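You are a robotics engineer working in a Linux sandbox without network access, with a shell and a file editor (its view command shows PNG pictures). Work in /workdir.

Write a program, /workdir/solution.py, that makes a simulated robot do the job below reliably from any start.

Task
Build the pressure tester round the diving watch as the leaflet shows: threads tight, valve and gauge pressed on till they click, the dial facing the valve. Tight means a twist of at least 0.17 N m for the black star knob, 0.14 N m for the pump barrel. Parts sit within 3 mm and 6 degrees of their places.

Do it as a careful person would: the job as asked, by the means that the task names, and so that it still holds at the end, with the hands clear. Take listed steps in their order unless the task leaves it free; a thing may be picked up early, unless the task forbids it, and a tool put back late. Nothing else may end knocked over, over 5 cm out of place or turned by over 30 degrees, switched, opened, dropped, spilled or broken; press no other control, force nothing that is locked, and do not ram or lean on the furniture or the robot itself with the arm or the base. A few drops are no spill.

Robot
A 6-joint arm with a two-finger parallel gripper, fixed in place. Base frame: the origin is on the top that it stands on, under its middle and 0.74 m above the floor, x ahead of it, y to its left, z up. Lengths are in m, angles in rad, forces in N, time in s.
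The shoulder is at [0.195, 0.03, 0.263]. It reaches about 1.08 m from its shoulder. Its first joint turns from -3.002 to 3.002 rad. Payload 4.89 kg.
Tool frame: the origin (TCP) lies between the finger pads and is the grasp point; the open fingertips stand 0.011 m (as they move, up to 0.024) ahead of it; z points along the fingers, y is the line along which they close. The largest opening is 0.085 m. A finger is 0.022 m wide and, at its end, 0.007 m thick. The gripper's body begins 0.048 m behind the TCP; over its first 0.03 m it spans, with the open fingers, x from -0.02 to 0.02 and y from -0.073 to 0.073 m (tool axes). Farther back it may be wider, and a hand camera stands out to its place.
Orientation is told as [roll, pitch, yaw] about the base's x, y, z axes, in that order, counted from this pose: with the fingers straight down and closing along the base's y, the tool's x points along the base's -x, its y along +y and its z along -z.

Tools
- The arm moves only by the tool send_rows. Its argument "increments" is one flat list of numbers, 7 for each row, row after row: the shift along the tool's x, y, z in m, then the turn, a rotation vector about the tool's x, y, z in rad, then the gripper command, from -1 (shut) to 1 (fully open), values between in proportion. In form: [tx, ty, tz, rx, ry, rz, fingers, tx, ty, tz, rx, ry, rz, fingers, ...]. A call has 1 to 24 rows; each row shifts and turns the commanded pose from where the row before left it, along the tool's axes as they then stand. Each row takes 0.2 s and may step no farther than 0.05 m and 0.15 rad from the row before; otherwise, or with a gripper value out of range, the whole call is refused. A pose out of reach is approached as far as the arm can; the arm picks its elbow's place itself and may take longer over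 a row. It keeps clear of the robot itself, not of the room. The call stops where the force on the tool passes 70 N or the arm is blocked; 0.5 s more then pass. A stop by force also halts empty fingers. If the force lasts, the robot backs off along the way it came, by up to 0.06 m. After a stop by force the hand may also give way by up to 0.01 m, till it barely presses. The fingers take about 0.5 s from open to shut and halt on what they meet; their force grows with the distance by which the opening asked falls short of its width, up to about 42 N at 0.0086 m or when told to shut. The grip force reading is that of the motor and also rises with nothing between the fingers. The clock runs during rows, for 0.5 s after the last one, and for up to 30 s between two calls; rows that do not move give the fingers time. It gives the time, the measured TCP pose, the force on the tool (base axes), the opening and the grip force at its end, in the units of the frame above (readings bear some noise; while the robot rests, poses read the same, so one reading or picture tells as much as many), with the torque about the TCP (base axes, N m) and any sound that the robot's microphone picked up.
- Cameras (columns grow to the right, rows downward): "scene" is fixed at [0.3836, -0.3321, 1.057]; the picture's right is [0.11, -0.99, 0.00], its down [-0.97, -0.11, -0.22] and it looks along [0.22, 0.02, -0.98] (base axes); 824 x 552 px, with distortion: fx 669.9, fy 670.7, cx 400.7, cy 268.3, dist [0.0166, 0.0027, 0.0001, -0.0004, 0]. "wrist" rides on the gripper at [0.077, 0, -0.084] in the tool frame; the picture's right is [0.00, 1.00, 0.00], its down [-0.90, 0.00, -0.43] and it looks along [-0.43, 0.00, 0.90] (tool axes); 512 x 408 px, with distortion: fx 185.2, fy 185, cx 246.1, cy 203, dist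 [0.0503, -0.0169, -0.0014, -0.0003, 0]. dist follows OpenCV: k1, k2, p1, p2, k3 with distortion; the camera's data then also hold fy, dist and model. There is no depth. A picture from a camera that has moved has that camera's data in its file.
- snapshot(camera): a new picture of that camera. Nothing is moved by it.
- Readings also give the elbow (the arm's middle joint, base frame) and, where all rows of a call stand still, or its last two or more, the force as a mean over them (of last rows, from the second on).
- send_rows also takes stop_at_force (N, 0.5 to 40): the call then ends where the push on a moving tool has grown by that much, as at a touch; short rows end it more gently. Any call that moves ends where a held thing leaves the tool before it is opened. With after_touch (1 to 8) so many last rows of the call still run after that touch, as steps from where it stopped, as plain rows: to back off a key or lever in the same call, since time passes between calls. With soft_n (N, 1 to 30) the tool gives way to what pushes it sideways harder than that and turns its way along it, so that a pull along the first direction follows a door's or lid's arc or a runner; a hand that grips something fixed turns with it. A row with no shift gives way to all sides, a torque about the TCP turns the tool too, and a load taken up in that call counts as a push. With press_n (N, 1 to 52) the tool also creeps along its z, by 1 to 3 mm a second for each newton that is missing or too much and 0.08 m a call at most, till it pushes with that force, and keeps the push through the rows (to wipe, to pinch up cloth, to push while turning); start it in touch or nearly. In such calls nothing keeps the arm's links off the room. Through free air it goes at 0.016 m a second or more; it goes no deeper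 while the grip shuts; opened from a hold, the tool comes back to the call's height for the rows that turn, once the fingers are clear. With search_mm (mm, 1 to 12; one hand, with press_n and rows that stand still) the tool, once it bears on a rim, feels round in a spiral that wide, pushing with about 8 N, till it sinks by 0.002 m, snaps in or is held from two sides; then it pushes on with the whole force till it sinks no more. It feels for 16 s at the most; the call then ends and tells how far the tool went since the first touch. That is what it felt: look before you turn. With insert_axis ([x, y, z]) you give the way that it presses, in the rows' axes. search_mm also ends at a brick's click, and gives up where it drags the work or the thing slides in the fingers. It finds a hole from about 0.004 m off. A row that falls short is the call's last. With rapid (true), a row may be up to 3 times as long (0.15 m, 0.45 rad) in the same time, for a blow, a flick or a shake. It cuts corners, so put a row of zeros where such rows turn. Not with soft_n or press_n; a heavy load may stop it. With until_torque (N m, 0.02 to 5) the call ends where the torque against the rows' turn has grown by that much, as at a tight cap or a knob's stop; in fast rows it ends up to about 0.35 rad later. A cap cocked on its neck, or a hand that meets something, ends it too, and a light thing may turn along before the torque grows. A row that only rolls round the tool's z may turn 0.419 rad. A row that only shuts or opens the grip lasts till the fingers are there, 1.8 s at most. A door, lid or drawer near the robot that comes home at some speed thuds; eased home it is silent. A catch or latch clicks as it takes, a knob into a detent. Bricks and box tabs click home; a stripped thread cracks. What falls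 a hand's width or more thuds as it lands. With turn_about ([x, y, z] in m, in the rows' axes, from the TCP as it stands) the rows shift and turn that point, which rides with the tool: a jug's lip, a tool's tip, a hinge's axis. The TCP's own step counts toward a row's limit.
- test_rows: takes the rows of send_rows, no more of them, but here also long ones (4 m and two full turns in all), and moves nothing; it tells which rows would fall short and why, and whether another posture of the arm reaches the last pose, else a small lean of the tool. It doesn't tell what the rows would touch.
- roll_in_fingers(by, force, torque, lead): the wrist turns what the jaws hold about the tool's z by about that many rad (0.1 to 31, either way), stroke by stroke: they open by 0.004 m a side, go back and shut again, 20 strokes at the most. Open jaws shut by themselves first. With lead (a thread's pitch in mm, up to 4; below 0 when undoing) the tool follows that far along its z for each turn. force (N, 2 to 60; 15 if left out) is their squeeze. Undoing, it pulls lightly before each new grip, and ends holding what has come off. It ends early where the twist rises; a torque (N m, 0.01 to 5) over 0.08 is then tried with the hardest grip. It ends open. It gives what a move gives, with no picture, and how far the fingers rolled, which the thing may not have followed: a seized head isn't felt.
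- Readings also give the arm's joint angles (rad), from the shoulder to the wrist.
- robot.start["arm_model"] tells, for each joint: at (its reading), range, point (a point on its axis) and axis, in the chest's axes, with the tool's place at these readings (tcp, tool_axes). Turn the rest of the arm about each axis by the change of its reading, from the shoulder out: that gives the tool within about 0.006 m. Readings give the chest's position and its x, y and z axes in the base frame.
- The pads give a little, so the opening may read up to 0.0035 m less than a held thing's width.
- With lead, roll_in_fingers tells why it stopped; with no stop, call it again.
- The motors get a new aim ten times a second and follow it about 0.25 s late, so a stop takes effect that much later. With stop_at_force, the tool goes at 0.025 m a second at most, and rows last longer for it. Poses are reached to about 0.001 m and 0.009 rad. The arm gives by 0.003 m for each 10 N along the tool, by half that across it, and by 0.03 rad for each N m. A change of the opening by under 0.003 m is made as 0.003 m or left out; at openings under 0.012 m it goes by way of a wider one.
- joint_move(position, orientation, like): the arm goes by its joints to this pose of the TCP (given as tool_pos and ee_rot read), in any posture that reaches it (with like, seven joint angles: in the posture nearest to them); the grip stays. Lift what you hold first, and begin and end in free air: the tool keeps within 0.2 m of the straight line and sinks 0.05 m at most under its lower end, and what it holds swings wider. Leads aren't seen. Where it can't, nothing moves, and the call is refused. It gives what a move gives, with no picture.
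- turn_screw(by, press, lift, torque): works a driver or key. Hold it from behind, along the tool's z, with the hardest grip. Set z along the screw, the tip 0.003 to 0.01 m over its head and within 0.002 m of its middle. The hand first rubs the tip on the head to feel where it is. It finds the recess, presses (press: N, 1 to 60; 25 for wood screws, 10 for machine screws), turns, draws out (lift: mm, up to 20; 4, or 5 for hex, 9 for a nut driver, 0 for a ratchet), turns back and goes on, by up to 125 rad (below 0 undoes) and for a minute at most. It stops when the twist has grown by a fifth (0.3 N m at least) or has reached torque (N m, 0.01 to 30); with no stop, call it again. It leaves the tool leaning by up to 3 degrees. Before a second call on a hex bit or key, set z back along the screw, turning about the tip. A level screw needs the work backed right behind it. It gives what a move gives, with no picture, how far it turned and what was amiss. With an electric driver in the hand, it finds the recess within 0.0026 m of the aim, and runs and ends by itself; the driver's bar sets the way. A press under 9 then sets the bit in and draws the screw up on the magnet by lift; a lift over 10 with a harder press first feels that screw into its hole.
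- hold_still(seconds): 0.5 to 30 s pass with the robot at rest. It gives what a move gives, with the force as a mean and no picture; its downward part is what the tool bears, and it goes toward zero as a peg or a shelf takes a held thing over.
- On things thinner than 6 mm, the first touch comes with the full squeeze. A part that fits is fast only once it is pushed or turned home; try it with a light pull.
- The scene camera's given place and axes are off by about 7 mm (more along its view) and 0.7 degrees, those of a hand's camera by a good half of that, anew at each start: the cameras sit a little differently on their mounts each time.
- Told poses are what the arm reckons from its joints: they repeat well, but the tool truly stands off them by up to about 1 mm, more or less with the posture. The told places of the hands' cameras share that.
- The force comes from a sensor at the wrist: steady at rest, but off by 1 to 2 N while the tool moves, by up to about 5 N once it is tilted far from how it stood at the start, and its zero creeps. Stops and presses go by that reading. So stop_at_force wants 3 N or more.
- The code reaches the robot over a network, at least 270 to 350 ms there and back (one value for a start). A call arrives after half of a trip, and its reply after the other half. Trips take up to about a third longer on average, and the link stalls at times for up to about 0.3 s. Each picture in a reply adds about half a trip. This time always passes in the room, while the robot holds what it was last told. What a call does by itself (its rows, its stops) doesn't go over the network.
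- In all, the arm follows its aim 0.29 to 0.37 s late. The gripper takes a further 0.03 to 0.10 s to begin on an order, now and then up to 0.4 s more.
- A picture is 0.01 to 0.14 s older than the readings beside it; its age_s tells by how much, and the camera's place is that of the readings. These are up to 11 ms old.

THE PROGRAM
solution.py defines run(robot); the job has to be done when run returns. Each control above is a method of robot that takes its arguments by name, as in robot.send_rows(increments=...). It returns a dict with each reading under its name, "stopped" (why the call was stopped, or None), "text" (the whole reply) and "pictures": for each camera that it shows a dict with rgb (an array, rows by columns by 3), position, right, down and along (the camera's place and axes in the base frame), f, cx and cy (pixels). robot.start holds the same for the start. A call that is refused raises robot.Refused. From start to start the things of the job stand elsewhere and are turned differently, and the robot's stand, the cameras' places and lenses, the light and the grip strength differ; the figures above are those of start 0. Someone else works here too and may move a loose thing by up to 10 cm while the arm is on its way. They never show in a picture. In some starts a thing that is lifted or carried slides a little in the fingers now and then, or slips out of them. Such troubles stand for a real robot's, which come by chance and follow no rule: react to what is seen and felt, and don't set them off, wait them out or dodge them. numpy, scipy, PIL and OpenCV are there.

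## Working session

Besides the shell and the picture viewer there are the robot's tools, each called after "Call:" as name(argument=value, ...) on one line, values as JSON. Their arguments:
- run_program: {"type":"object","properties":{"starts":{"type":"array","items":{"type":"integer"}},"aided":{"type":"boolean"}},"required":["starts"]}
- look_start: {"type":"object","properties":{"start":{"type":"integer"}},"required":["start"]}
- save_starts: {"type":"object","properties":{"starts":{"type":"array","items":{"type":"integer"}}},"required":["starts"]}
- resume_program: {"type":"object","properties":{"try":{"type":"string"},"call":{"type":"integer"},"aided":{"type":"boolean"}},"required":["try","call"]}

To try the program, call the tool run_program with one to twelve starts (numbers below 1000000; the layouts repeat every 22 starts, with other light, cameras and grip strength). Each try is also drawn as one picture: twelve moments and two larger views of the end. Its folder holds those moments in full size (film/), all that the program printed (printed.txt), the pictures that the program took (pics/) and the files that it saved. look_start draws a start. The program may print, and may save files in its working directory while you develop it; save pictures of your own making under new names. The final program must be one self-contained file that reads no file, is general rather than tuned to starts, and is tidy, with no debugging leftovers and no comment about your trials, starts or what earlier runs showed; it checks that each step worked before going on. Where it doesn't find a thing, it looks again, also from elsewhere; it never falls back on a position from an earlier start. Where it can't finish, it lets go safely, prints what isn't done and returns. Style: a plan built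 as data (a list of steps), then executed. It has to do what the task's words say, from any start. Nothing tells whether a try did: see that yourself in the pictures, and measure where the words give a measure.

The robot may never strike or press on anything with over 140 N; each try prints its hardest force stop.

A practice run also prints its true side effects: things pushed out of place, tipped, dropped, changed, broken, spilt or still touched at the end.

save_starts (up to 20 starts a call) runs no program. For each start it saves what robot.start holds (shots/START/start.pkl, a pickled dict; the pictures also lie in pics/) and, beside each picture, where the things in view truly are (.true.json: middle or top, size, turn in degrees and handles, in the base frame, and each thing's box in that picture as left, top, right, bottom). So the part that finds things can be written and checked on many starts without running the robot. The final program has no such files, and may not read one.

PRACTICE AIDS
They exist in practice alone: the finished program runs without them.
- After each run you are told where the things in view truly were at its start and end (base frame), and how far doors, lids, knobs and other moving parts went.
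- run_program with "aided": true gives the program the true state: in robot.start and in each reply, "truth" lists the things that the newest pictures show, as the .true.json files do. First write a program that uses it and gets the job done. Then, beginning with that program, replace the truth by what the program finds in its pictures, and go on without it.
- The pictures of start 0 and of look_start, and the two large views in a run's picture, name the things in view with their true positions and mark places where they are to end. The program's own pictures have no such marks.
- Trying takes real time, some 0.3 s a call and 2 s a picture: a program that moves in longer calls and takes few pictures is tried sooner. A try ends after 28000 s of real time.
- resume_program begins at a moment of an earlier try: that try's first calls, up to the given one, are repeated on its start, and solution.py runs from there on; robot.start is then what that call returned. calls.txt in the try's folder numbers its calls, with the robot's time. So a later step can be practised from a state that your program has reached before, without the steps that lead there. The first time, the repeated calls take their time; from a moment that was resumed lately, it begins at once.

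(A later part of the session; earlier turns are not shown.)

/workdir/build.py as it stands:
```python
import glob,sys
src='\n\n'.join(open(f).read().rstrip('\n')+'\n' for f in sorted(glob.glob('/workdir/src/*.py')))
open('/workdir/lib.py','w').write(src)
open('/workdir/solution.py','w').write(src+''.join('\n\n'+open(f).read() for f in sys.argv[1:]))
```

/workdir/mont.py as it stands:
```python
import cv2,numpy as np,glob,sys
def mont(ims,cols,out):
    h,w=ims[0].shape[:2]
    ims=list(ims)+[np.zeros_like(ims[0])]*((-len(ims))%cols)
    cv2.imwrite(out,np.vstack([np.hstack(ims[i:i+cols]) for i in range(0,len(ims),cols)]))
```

```bash
cd /workdir && python3 build.py && md5sum solution.py && wc -l solution.py && grep -n "print(\|truth\|open(\|pickle\|imwrite" solution.py | head -30 && python3 -c "import ast;ast.parse(open('solution.py').read())" && cp solution.py final_v9.py && cp -r src src_v9 && diff final_v8.py final_v9.py
```

```text
a19f10a1600d30b103f4a4771f213512  solution.py
2527 solution.py
2229:            print(f"{self.left[0].text}: {trouble}")
2252:                print(f"{step.text}: to be done again")
2523:        print("Not done:", "; ".join(step.text for step in job.left))
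2527:        print("The hand could not be lifted clear:", trouble)
1208a1209
>     Fingertips that are to end near the ground go on till they feel it, or they might ride up over a thin part.
1218a1220
>     near_ground: float = 1.5
1261c1263
<     ring: [Hold((0, 26.3, 1.6), (0, 26.3, 3.4), 7.4, most_slant=46)],
---
>     ring: [Hold((0, 26.3, 1.6), (0, 26.3, 3.4), 7.4, most_slant=46, near_ground=3.5)],
1942,1944c1944,1946
<         advance = fingertip(move.grip.width) - fingertip(move.opening)
<         is_low = room_for(hand_points(move.grip.width, True), shift(-Z * 0.0015) @ grasp, world, 0.003)[0] < 0
<         if arm.line(grasp @ shift(Z * is_low * (advance + 0.003)), MM, stop_at_force=3):
---
>         advance, near = fingertip(move.grip.width) - fingertip(move.opening), move.grip.hold.near_ground * MM
>         is_low = room_for(hand_points(move.grip.width, True), shift(-Z * near) @ grasp, world, 0.003)[0] < 0
>         if arm.line(grasp @ shift(Z * is_low * (advance + 2 * near)), MM, stop_at_force=3):
```

Call:
run_program(starts=[310,311,312,313,314,315,316,317,318,319])

```text
start 310: the program ran to its end; ended at 3012 s after 1446 calls; force stops 0; side effects: none; picture: runs/043_start310/film.png
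truly, at the start (base frame, m): tester base middle [0.518, -0.301, 0.067], turned -69.0 degrees; black seal ring middle [0.336, -0.03, 0.019], turned -50.0 degrees; watch stand middle [0.684, -0.123, 0.028], turned 83.0 degrees; diving watch middle [0.389, 0.053, 0.017], turned 123.0 degrees; clear cylinder middle [0.644, -0.207, 0.044], turned 96.0 degrees; orange lip seal middle [0.378, -0.139, 0.014], turned 163.0 degrees; chamber lid middle [0.678, -0.417, 0.032], turned -42.0 degrees; pump plunger middle [0.923, -0.264, 0.045], turned -23.0 degrees; black star knob middle [0.597, -0.129, 0.012], turned -86.0 degrees; black star knob middle [0.753, -0.137, 0.008], turned 45.0 degrees; black star knob middle [0.64, -0.061, 0.011], turned 91.0 degrees; pressure gauge middle [0.811, -0.325, 0.018], turned 91.0 degrees; red bleed valve middle [0.998, -0.296, 0.007], turned -118.0 degrees; pump barrel middle [0.858, -0.358, 0.021], turned -17.0 degrees; pressure tester leaflet middle [0.821, 0.0, 0.133], turned -45.0 degrees; seal board middle [0.444, -0.011, 0.01], turned -50.0 degrees
truly, at the end (base frame, m): tester base middle [0.519, -0.3, 0.067], turned -69.0 degrees; black seal ring middle [0.511, -0.271, 0.024], turned -50.0 degrees; watch stand middle [0.51, -0.271, 0.044], turned 178.0 degrees; diving watch middle [0.509, -0.272, 0.067], turned 113.0 degrees; clear cylinder middle [0.511, -0.271, 0.067], turned -169.0 degrees; chamber lid middle [0.521, -0.267, 0.13], turned -70.0 degrees; pump plunger middle [0.545, -0.363, 0.092], turned 178.0 degrees; black star knob middle [0.553, -0.255, 0.129], turned -17.0 degrees; black star knob middle [0.503, -0.316, 0.129], turned 20.0 degrees; black star knob middle [0.475, -0.242, 0.129], turned -85.0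 degrees; pressure gauge middle [0.511, -0.271, 0.171], turned -69.0 degrees; red bleed valve middle [0.487, -0.28, 0.136], turned 93.0 degrees; pump barrel middle [0.545, -0.363, 0.071], turned 135.0 degrees; pump board middle [0.784, -0.369, 0.022], turned -51.0 degrees; knob board middle [0.709, -0.162, 0.004], turned -36.0 degrees
lay the black ring round the boss: the black seal ring met something on its way down
lay the black ring round the boss: the black seal ring met something on its way down
press the valve on: the red bleed valve has been moved
press the valve on: the fingers met something on their way to a part
press the valve on: the fingers met something on their way to a part
press the valve on: the fingers met something on their way to a part
press the valve on: the fingers met something on their way to a part
press the valve on: the fingers met something on their way to a part
press the valve on: the fingers met something on their way to a part
press the valve on: the fingers met something on their way to a part
press the valve on: the fingers met something on their way to a part
press the valve on: the fingers met something on their way to a part

start 311: the program ran to its end; ended at 2490 s after 1257 calls; force stops 0; side effects: none; picture: runs/043_start311/film.png
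truly, at the start (base frame, m): tester base middle [0.244, -0.589, 0.067], turned -89.0 degrees; black seal ring middle [0.21, -0.301, 0.019], turned -90.0 degrees; watch stand middle [0.437, -0.334, 0.028], turned 30.0 degrees; diving watch middle [0.308, -0.229, 0.007], turned -50.0 degrees; clear cylinder middle [0.439, -0.439, 0.046], turned 2.0 degrees; orange lip seal middle [0.246, -0.383, 0.014], turned 75.0 degrees; chamber lid middle [0.116, -0.729, 0.017], turned 89.0 degrees; pump plunger middle [0.373, -0.697, 0.045], turned 84.0 degrees; black star knob middle [0.455, -0.642, 0.008], turned 26.0 degrees; black star knob middle [0.421, -0.573, 0.008], turned 145.0 degrees; black star knob middle [0.413, -0.497, 0.008], turned -137.0 degrees; pressure gauge middle [0.385, -0.645, 0.018], turned -149.0 degrees; red bleed valve middle [0.413, -0.918, 0.007], turned -105.0 degrees; pump barrel middle [0.418, -0.874, 0.02], turned 101.0 degrees; seal board middle [0.305, -0.356, 0.01], turned -90.0 degrees; knob board middle [0.37, -0.58, 0.004], turned -90.0 degrees
truly, at the end (base frame, m): tester base middle [0.243, -0.588, 0.067], turned -90.0 degrees; black seal ring middle [0.245, -0.558, 0.024], turned -1.0 degrees; clear cylinder middle [0.245, -0.558, 0.067], turned -13.0 degrees; chamber lid middle [0.257, -0.558, 0.13], turned -90.0 degrees; pump plunger middle [0.246, -0.656, 0.092], turned -111.0 degrees; black star knob middle [0.223, -0.598, 0.129], turned -137.0 degrees; black star knob middle [0.291, -0.558, 0.129], turned -73.0 degrees; black star knob middle [0.222, -0.518, 0.129], turned 125.0 degrees; pressure gauge middle [0.245, -0.558, 0.171], turned -89.0 degrees; red bleed valve middle [0.219, -0.558, 0.136], turned -38.0 degrees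; pump barrel middle [0.246, -0.656, 0.071], turned -163.0 degrees; pump board middle [0.305, -0.804, 0.022], turned -90.0 degrees; knob board middle [0.37, -0.58, 0.004], turned -90.0 degrees; pressure tester leaflet middle [0.581, -0.58, 0.133], turned -90.0 degrees; fourth wheel middle [0.288, -0.998, 0.029], turned -90.0 degrees; seal board middle [0.305, -0.356, 0.01], turned -90.0 degrees
press the valve on: the part slipped out of the fingers

start 312: the program ran to its end; ended at 2106 s after 1011 calls; force stops 0; side effects: none; picture: runs/043_start312/film.png
truly, at the start (base frame, m): tester base middle [0.242, 0.578, 0.067], turned 45.0 degrees; black seal ring middle [0.095, 0.315, 0.019], turned 58.0 degrees; watch stand middle [-0.065, 0.346, 0.012], turned -25.0 degrees; diving watch middle [0.108, 0.6, 0.015], turned -91.0 degrees; clear cylinder middle [0.039, 0.506, 0.048], turned -89.0 degrees; orange lip seal middle [0.37, 0.515, 0.006], turned -130.0 degrees; chamber lid middle [0.311, 0.831, 0.025], turned -65.0 degrees; pump plunger middle [0.324, 0.973, 0.045], turned -154.0 degrees; black star knob middle [0.323, 0.417, 0.008], turned -44.0 degrees; black star knob middle [0.155, 0.672, 0.016], turned 130.0 degrees; black star knob middle [0.061, 0.693, 0.008], turned -39.0 degrees; pressure gauge middle [0.419, 0.614, 0.01], turned -164.0 degrees; red bleed valve middle [0.153, 0.778, 0.007], turned -69.0 degrees; pump barrel middle [0.546, 0.601, 0.013], turned -74.0 degrees
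truly, at the end (base frame, m): tester base middle [0.242, 0.577, 0.067], turned 45.0 degrees; black seal ring middle [0.219, 0.558, 0.024], turned 131.0 degrees; watch stand middle [0.219, 0.557, 0.044], turned -138.0 degrees; diving watch middle [0.22, 0.556, 0.067], turned -136.0 degrees; clear cylinder middle [0.219, 0.558, 0.067], turned -30.0 degrees; chamber lid middle [0.211, 0.566, 0.13], turned 44.0 degrees; pump plunger middle [0.288, 0.626, 0.092], turned 131.0 degrees; black star knob middle [0.207, 0.513, 0.129], turned 80.0 degrees; black star knob middle [0.187, 0.59, 0.129], turned -91.0 degrees; black star knob middle [0.264, 0.569, 0.129], turned -15.0 degrees; pressure gauge middle [0.219, 0.558, 0.171], turned 44.0 degrees; red bleed valve middle [0.237, 0.54, 0.136], turned -127.0 degrees; pump barrel middle [0.289, 0.626, 0.071], turned 49.0 degrees; pump board middle [0.336, 0.789, 0.022], turned 44.0 degrees; knob board middle [0.128, 0.658, 0.004], turned 46.0 degrees; pressure tester leaflet middle [0.001, 0.827, 0.133], turned 45.0 degrees

start 313: the program ran to its end; ended at 2216 s after 1074 calls; force stops 0; side effects: none; picture: runs/043_start313/film.png
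truly, at the start (base frame, m): tester base middle [0.237, -0.48, 0.067], turned -90.0 degrees; black seal ring middle [0.226, -0.151, 0.019], turned -92.0 degrees; watch stand middle [0.437, -0.285, 0.028], turned -14.0 degrees; diving watch middle [0.355, -0.32, 0.011], turned 24.0 degrees; clear cylinder middle [0.438, -0.167, 0.048], turned 46.0 degrees; orange lip seal middle [0.086, -0.314, 0.006], turned 38.0 degrees; chamber lid middle [0.316, -0.742, 0.029], turned -4.0 degrees; pump plunger middle [0.406, -0.676, 0.053], turned -11.0 degrees; black star knob middle [0.046, -0.538, 0.008], turned 83.0 degrees; black star knob middle [0.132, -0.577, 0.008], turned 57.0 degrees; black star knob middle [0.439, -0.585, 0.008], turned 71.0 degrees; pressure gauge middle [0.103, -0.473, 0.01], turned 105.0 degrees; red bleed valve middle [0.331, -0.819, 0.013], turned -53.0 degrees; pump barrel middle [0.343, -0.633, 0.019], turned 36.0 degrees; mainspring barrel middle [0.208, -0.898, 0.029], turned -90.0 degrees; centre wheel middle [0.208, -0.992, 0.029], turned -90.0 degrees
truly, at the end (base frame, m): tester base middle [0.23, -0.476, 0.067], turned -92.0 degrees; black seal ring middle [0.233, -0.447, 0.024], turned -81.0 degrees; clear cylinder middle [0.233, -0.447, 0.067], turned 118.0 degrees; chamber lid middle [0.244, -0.447, 0.13], turned -92.0 degrees; pump plunger middle [0.23, -0.544, 0.092], turned -12.0 degrees; black star knob middle [0.211, -0.406, 0.129], turned 135.0 degrees; black star knob middle [0.279, -0.448, 0.129], turned 134.0 degrees; black star knob middle [0.209, -0.486, 0.129], turned -147.0 degrees; pressure gauge middle [0.233, -0.446, 0.171], turned -92.0 degrees; red bleed valve middle [0.207, -0.445, 0.136], turned 73.0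 degrees; pump barrel middle [0.23, -0.544, 0.071], turned -146.0 degrees; knob board middle [0.37, -0.48, 0.004], turned -90.0 degrees; pump board middle [0.31, -0.719, 0.022], turned -89.0 degrees; pressure tester leaflet middle [0.58, -0.461, 0.133], turned -89.0 degrees; fourth wheel middle [0.288, -0.898, 0.029], turned -90.0 degrees; mainspring barrel middle [0.208, -0.898, 0.029], turned -90.0 degrees
lay the watch on the stand: the part slipped out of the fingers

start 314: the program ran to its end; ended at 5198 s after 2453 calls; force stops 3, the hardest at 88 N; side effects: tm chart was pushed out of place; tm chart is still touched; picture: runs/043_start314/film.png
truly, at the start (base frame, m): tester base middle [0.139, -0.562, 0.067], turned -167.0 degrees; black seal ring middle [0.126, -0.294, 0.019], turned -83.0 degrees; watch stand middle [0.317, -0.279, 0.028], turned -67.0 degrees; diving watch middle [0.326, -0.497, 0.009], turned -168.0 degrees; clear cylinder middle [0.341, -0.416, 0.048], turned -97.0 degrees; orange lip seal middle [0.146, -0.424, 0.014], turned 31.0 degrees; chamber lid middle [0.285, -0.771, 0.032], turned -85.0 degrees; pump plunger middle [0.294, -0.877, 0.053], turned 156.0 degrees; black star knob middle [0.429, -0.584, 0.008], turned 87.0 degrees; black star knob middle [0.389, -0.516, 0.016], turned 127.0 degrees; black star knob middle [0.291, -0.61, 0.008], turned -81.0 degrees; pressure gauge middle [0.425, -0.682, 0.013], turned -3.0 degrees; red bleed valve middle [0.472, -0.799, 0.007], turned -33.0 degrees; pump barrel middle [0.156, -0.682, 0.012], turned 90.0 degrees; pump board middle [0.266, -0.796, 0.022], turned -90.0 degrees; knob board middle [0.37, -0.58, 0.004], turned -90.0 degrees
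truly, at the end (base frame, m): tester base middle [0.513, -0.788, 0.073], turned 101.0 degrees; black seal ring middle [0.516, -0.817, 0.03], turned -49.0 degrees; watch stand middle [0.517, -0.817, 0.049], turned -97.0 degrees; clear cylinder middle [0.517, -0.818, 0.073], turned 129.0 degrees; chamber lid middle [0.506, -0.821, 0.136], turned 101.0 degrees; pump plunger middle [0.423, -0.967, 0.011], turned 97.0 degrees; black star knob middle [0.532, -0.776, 0.135], turned -103.0 degrees; black star knob middle [0.547, -0.854, 0.134], turned 87.0 degrees; black star knob middle [0.472, -0.828, 0.135], turned -151.0 degrees; pressure gauge middle [0.41, -0.683, 0.018], turned 73.0 degrees; red bleed valve middle [0.542, -0.816, 0.143], turned 13.0 degrees; pump barrel middle [0.498, -0.722, 0.083], turned -38.0 degrees; wiring chart middle [0.366, 0.213, 0.152], turned -95.0 degrees
lay the watch on the stand: the diving watch does not sit right
lay the watch on the stand: the part slipped out of the fingers
set the cylinder on the black ring: the part slipped out of the fingers
screw the pump barrel onto its stud: the pump barrel does not go in
screw the pump barrel onto its stud: the tester is not where it was
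screw the pump barrel onto its stud: the tester's base was not found
screw the pump barrel onto its stud: the part slipped out of the fingers
screw the pump barrel onto its stud: the pump barrel was not found
screw the pump barrel onto its stud: the pump barrel was not found
screw the pump barrel onto its stud: the pump barrel was not found
screw the pump barrel onto its stud: the pump barrel was not found
screw the pump barrel onto its stud: the pump barrel was not found
screw the pump barrel onto its stud: the arm met something on its way
screw the pump barrel onto its stud: the arm met something on its way
screw the pump barrel onto its stud: the arm met something on its way
Not done: screw the pump barrel onto its stud; tighten the pump barrel; check that the pump barrel is down; slide the plunger into the barrel

start 315: the program ran to its end; ended at 3243 s after 1492 calls; force stops 0; side effects: none; picture: runs/043_start315/film.png
truly, at the start (base frame, m): tester base middle [0.578, -0.243, 0.067], turned -45.0 degrees; black seal ring middle [0.305, -0.082, 0.019], turned -32.0 degrees; watch stand middle [0.615, -0.047, 0.02], turned -147.0 degrees; diving watch middle [0.345, -0.171, 0.012], turned 25.0 degrees; clear cylinder middle [0.49, 0.02, 0.048], turned -32.0 degrees; orange lip seal middle [0.408, 0.091, 0.014], turned 68.0 degrees; chamber lid middle [0.775, -0.281, 0.033], turned -159.0 degrees; pump plunger middle [0.919, -0.27, 0.045], turned 130.0 degrees; black star knob middle [0.664, -0.149, 0.016], turned 9.0 degrees; black star knob middle [0.79, -0.158, 0.008], turned 176.0 degrees; black star knob middle [0.499, -0.32, 0.008], turned -60.0 degrees; pressure gauge middle [0.693, -0.085, 0.01], turned 73.0 degrees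; red bleed valve middle [0.634, -0.199, 0.007], turned -126.0 degrees; pump barrel middle [0.563, -0.424, 0.013], turned -180.0 degrees; knob board middle [0.659, -0.151, 0.004], turned -47.0 degrees; seal board middle [0.403, -0.031, 0.01], turned -32.0 degrees
truly, at the end (base frame, m): tester base middle [0.576, -0.242, 0.067], turned -46.0 degrees; black seal ring middle [0.557, -0.219, 0.024], turned 41.0 degrees; watch stand middle [0.557, -0.219, 0.044], turned -13.0 degrees; diving watch middle [0.556, -0.22, 0.067], turned 135.0 degrees; clear cylinder middle [0.556, -0.219, 0.067], turned 39.0 degrees; chamber lid middle [0.565, -0.211, 0.13], turned -46.0 degrees; pump plunger middle [0.625, -0.289, 0.092], turned 9.0 degrees; black star knob middle [0.512, -0.207, 0.129], turned -7.0 degrees; black star knob middle [0.568, -0.264, 0.129], turned -163.0 degrees; black star knob middle [0.589, -0.187, 0.129], turned 118.0 degrees; pressure gauge middle [0.557, -0.219, 0.171], turned -46.0 degrees; red bleed valve middle [0.538, -0.237, 0.136], turned -74.0 degrees; pump barrel middle [0.625, -0.289, 0.071], turned -95.0 degrees; knob board middle [0.659, -0.151, 0.004], turned -47.0 degrees; pump board middle [0.784, -0.353, 0.022], turned -45.0 degrees; pressure tester leaflet middle [0.821, 0.0, 0.133], turned -45.0 degrees
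set the cylinder on the black ring: the clear cylinder was not found

start 316: the program ran to its end; ended at 2384 s after 1115 calls; force stops 0; side effects: none; picture: runs/043_start316/film.png
truly, at the start (base frame, m): tester base middle [0.536, -0.287, 0.067], turned -159.0 degrees; black seal ring middle [0.294, -0.014, 0.019], turned -70.0 degrees; watch stand middle [0.453, 0.023, 0.028], turned 84.0 degrees; diving watch middle [0.413, 0.089, 0.01], turned -40.0 degrees; clear cylinder middle [0.503, -0.045, 0.048], turned -70.0 degrees; orange lip seal middle [0.406, -0.069, 0.014], turned -147.0 degrees; chamber lid middle [0.761, -0.504, 0.024], turned 46.0 degrees; pump plunger middle [0.651, -0.457, 0.053], turned -31.0 degrees; black star knob middle [0.587, -0.103, 0.011], turned 67.0 degrees; black star knob middle [0.683, -0.093, 0.012], turned 149.0 degrees; black star knob middle [0.662, -0.16, 0.016], turned -86.0 degrees; pressure gauge middle [0.807, -0.335, 0.043], turned 33.0 degrees; red bleed valve middle [0.627, -0.406, 0.015], turned -50.0 degrees; pump barrel middle [0.805, -0.272, 0.019], turned -29.0 degrees; pressure tester leaflet middle [0.785, 0.004, 0.133], turned -43.0 degrees; seal board middle [0.402, -0.033, 0.01], turned -70.0 degrees
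truly, at the end (base frame, m): tester base middle [0.534, -0.286, 0.067], turned -158.0 degrees; black seal ring middle [0.563, -0.277, 0.024], turned -36.0 degrees; watch stand middle [0.563, -0.277, 0.044], turned 30.0 degrees; diving watch middle [0.563, -0.277, 0.067], turned 23.0 degrees; clear cylinder middle [0.563, -0.277, 0.067], turned -111.0 degrees; chamber lid middle [0.567, -0.288, 0.13], turned -159.0 degrees; pump plunger middle [0.472, -0.313, 0.092], turned -56.0 degrees; black star knob middle [0.591, -0.241, 0.129], turned -59.0 degrees; black star knob middle [0.517, -0.27, 0.129], turned 175.0 degrees; black star knob middle [0.58, -0.32, 0.129], turned -77.0 degrees; pressure gauge middle [0.563, -0.278, 0.171], turned -158.0 degrees; red bleed valve middle [0.553, -0.253, 0.137], turned 47.0 degrees; pump barrel middle [0.472, -0.313, 0.071], turned 149.0 degrees; knob board middle [0.675, -0.15, 0.004], turned -35.0 degrees; pump board middle [0.739, -0.382, 0.022], turned -47.0 degrees; seal board middle [0.4, -0.029, 0.01], turned -71.0 degrees
lay the watch on the stand: the diving watch is stuck

start 317: the program ran to its end; ended at 2333 s after 1072 calls; force stops 0; side effects: none; picture: runs/043_start317/film.png
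truly, at the start (base frame, m): tester base middle [0.782, 0.241, 0.067], turned 0.0 degrees; black seal ring middle [0.501, 0.21, 0.019], turned 0.0 degrees; watch stand middle [0.434, 0.398, 0.02], turned 133.0 degrees; diving watch middle [0.427, 0.251, 0.007], turned -74.0 degrees; clear cylinder middle [0.572, 0.415, 0.048], turned -31.0 degrees; orange lip seal middle [0.654, 0.084, 0.006], turned -180.0 degrees; chamber lid middle [1.065, 0.167, 0.024], turned -85.0 degrees; pump plunger middle [0.923, 0.276, 0.053], turned 21.0 degrees; black star knob middle [0.819, 0.11, 0.008], turned -71.0 degrees; black star knob middle [0.736, 0.435, 0.008], turned 175.0 degrees; black star knob middle [0.688, 0.435, 0.008], turned 97.0 degrees; pressure gauge middle [0.811, 0.046, 0.01], turned 103.0 degrees; red bleed valve middle [0.797, 0.33, 0.011], turned -120.0 degrees; pump barrel middle [1.029, 0.343, 0.021], turned 72.0 degrees; wiring chart middle [0.005, 0.449, 0.133], turned 0.0 degrees; seal board middle [0.556, 0.305, 0.01], turned 0.0 degrees
truly, at the end (base frame, m): tester base middle [0.781, 0.242, 0.067], turned 0.0 degrees; black seal ring middle [0.751, 0.244, 0.024], turned 13.0 degrees; watch stand middle [0.751, 0.244, 0.044], turned -168.0 degrees; clear cylinder middle [0.751, 0.244, 0.067], turned 28.0 degrees; chamber lid middle [0.751, 0.256, 0.13], turned 0.0 degrees; pump plunger middle [0.923, 0.276, 0.053], turned 21.0 degrees; black star knob middle [0.751, 0.29, 0.129], turned 102.0 degrees; black star knob middle [0.711, 0.221, 0.129], turned -115.0 degrees; pressure gauge middle [0.751, 0.245, 0.171], turned 0.0 degrees; pump barrel middle [0.998, 0.403, 0.02], turned -96.0 degrees; pump board middle [1.018, 0.315, 0.022],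 turned -3.0 degrees; knob board middle [0.78, 0.37, 0.004], turned 0.0 degrees; escape wheel middle [1.198, 0.352, 0.029], turned 0.0 degrees; pressure tester leaflet middle [0.789, 0.58, 0.133], turned 1.0 degrees; fourth wheel middle [1.198, 0.288, 0.029], turned 0.0 degrees; ratchet wheel middle [1.198, 0.412, 0.014], turned 0.0 degrees
run knob 2 down its rod: the part slipped out of the fingers
screw the pump barrel onto its stud: the part slipped out of the fingers
screw the pump barrel onto its stud: no grip on the pump barrel was found
screw the pump barrel onto its stud: a pose was out of reach
screw the pump barrel onto its stud: a pose was out of reach
screw the pump barrel onto its stud: the pump barrel was not found
screw the pump barrel onto its stud: a pose was out of reach
screw the pump barrel onto its stud: the pump barrel was not found
screw the pump barrel onto its stud: a pose was out of reach
screw the pump barrel onto its stud: the pump barrel was not found
screw the pump barrel onto its stud: a pose was out of reach
screw the pump barrel onto its stud: the pump barrel was not found
screw the pump barrel onto its stud: a pose was out of reach
Not done: screw the pump barrel onto its stud; tighten the pump barrel; check that the pump barrel is down; slide the plunger into the barrel
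The hand could not be lifted clear: a pose was out of reach

start 318: the program ran to its end; ended at 2679 s after 1261 calls; force stops 0; side effects: none; picture: runs/043_start318/film.png
truly, at the start (base frame, m): tester base middle [0.237, -0.48, 0.067], turned -90.0 degrees; black seal ring middle [0.21, -0.201, 0.019], turned -90.0 degrees; watch stand middle [0.073, -0.322, 0.02], turned 176.0 degrees; diving watch middle [0.348, -0.321, 0.015], turned -55.0 degrees; clear cylinder middle [0.416, -0.1, 0.04], turned -144.0 degrees; orange lip seal middle [0.262, -0.33, 0.014], turned 128.0 degrees; chamber lid middle [0.219, -0.778, 0.025], turned -134.0 degrees; pump plunger middle [0.378, -0.784, 0.053], turned 5.0 degrees; black star knob middle [0.31, -0.509, 0.012], turned -99.0 degrees; black star knob middle [0.358, -0.408, 0.016], turned 115.0 degrees; black star knob middle [0.13, -0.401, 0.008], turned 165.0 degrees; pressure gauge middle [0.422, -0.578, 0.01], turned 114.0 degrees; red bleed valve middle [0.437, -0.723, 0.015], turned 117.0 degrees; pump barrel middle [0.415, -0.497, 0.017], turned -80.0 degrees; knob board middle [0.356, -0.493, 0.004], turned -88.0 degrees; pump board middle [0.305, -0.704, 0.022], turned -90.0 degrees
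truly, at the end (base frame, m): tester base middle [0.238, -0.479, 0.067], turned -90.0 degrees; black seal ring middle [0.24, -0.449, 0.024], turned -27.0 degrees; clear cylinder middle [0.24, -0.449, 0.067], turned -129.0 degrees; chamber lid middle [0.251, -0.449, 0.13], turned -91.0 degrees; pump plunger middle [0.239, -0.547, 0.092], turned -51.0 degrees; black star knob middle [0.286, -0.45, 0.129], turned -17.0 degrees; black star knob middle [0.217, -0.489, 0.129], turned -20.0 degrees; black star knob middle [0.217, -0.409, 0.129], turned 64.0 degrees; pressure gauge middle [0.24, -0.449, 0.171], turned -91.0 degrees; red bleed valve middle [0.214, -0.449, 0.136], turned 119.0 degrees; pump barrel middle [0.239, -0.547, 0.071], turned -144.0 degrees; knob board middle [0.356, -0.493, 0.004], turned -88.0 degrees; pump board middle [0.305, -0.704, 0.022], turned -90.0 degrees; pressure tester leaflet middle [0.581, -0.48, 0.133], turned -90.0 degrees; seal board middle [0.305, -0.256, 0.01], turned -90.0 degrees; fourth wheel middle [0.288, -0.898, 0.029], turned -90.0 degrees
run knob 1 down its rod: the part slipped out of the fingers
press the valve on: the part slipped out of the fingers
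slide the plunger into the barrel: the part slipped out of the fingers

start 319: the program ran to its end; ended at 2314 s after 1146 calls; force stops 1, the hardest at 70 N; side effects: none; picture: runs/043_start319/film.png
truly, at the start (base frame, m): tester base middle [0.237, -0.48, 0.067], turned -90.0 degrees; black seal ring middle [0.232, -0.158, 0.019], turned -94.0 degrees; watch stand middle [0.233, -0.265, 0.028], turned 130.0 degrees; diving watch middle [0.36, -0.291, 0.015], turned 142.0 degrees; clear cylinder middle [0.394, -0.136, 0.048], turned 97.0 degrees; orange lip seal middle [0.048, -0.395, 0.006], turned 92.0 degrees; chamber lid middle [0.425, -0.775, 0.022], turned 65.0 degrees; pump plunger middle [0.387, -0.575, 0.045], turned 89.0 degrees; black star knob middle [0.123, -0.5, 0.008], turned -80.0 degrees; black star knob middle [0.394, -0.494, 0.016], turned 144.0 degrees; black star knob middle [0.44, -0.424, 0.008], turned 75.0 degrees; pressure gauge middle [0.216, -0.736, 0.018], turned 163.0 degrees; red bleed valve middle [0.338, -0.805, 0.015], turned 43.0 degrees; pump barrel middle [0.087, -0.649, 0.017], turned -128.0 degrees; pump board middle [0.256, -0.715, 0.022], turned -88.0 degrees; knob board middle [0.365, -0.442, 0.004], turned -86.0 degrees
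truly, at the end (base frame, m): tester base middle [0.236, -0.478, 0.067], turned -90.0 degrees; black seal ring middle [0.238, -0.448, 0.024], turned -80.0 degrees; watch stand middle [0.238, -0.448, 0.044], turned -169.0 degrees; diving watch middle [0.237, -0.448, 0.067], turned 90.0 degrees; clear cylinder middle [0.238, -0.448, 0.067], turned 128.0 degrees; chamber lid middle [0.249, -0.449, 0.13], turned -90.0 degrees; pump plunger middle [0.238, -0.547, 0.092], turned -47.0 degrees; black star knob middle [0.284, -0.448, 0.129], turned -103.0 degrees; black star knob middle [0.215, -0.408, 0.129], turned 45.0 degrees; black star knob middle [0.215, -0.488, 0.129], turned 87.0 degrees; pressure gauge middle [0.238, -0.449, 0.171], turned -91.0 degrees; red bleed valve middle [0.212, -0.448, 0.136], turned 75.0 degrees; pump barrel middle [0.237, -0.546, 0.071], turned -7.0 degrees; pump board middle [0.256, -0.715, 0.022], turned -88.0 degrees; knob board middle [0.365, -0.442, 0.004], turned -86.0 degrees; pressure tester leaflet middle [0.581, -0.48, 0.133], turned -90.0 degrees
screw the pump barrel onto its stud: the part slipped out of the fingers
```

```bash
cd /workdir && ls runs/043_start314 runs/043_start314/film && ls runs/043_start314/pics | wc -l && wc -l src/* && cat exp/t89.py && cat exp/probe.py
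```

```text
runs/043_start314:
calls.txt
film
film.png
pics
printed.txt
solution.py

runs/043_start314/film:
00_0s.png
01_74s.png
02_260s.png
03_539s.png
04_919s.png
05_1263s.png
06_1921s.png
07_2629s.png
08_3234s.png
09_3780s.png
10_4646s.png
11_5198s.png
1712
   118 src/00_head.py
   206 src/10_solid.py
   140 src/20_robot.py
   219 src/25_arm.py
    97 src/30_parts.py
   251 src/40_view.py
   150 src/45_search.py
   237 src/50_grips.py
   374 src/55_bench.py
   241 src/60_handling.py
   124 src/65_screwing.py
   348 src/70_job.py
  2505 total
import sys,glob,os,cv2,json
sys.path.insert(0,'/workdir')
from mont import mont
run=sys.argv[1]; want=[int(a) for a in sys.argv[2:]]
calls=[int(l.split()[0]) for l in open(f'runs/{run}/calls.txt') if 'snapshot' in l]
files=sorted((f for f in glob.glob(f'runs/{run}/pics/*.png') if not os.path.basename(f).startswith('000_')),key=lambda f:int(os.path.basename(f).split('_')[0]))
print(len(calls),len(files))
ims=[]
for c in want:
    f=files[calls.index(c)]; im=cv2.imread(f); print(c,f,json.load(open(f[:-3]+'json'))['position'])
    cv2.putText(im,str(c),(5,25),0,0.9,(0,255,255),2); ims.append(im)
mont(ims,3,'v/m.png')
def run(robot):
    s = robot.start
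    print({k: v for k, v in s.items() if k in ('stopped', 'clock', 'tool_pos', 'wrist_force', 'mean force', 'opening', 'gripper_force', 'stops so far')})
```

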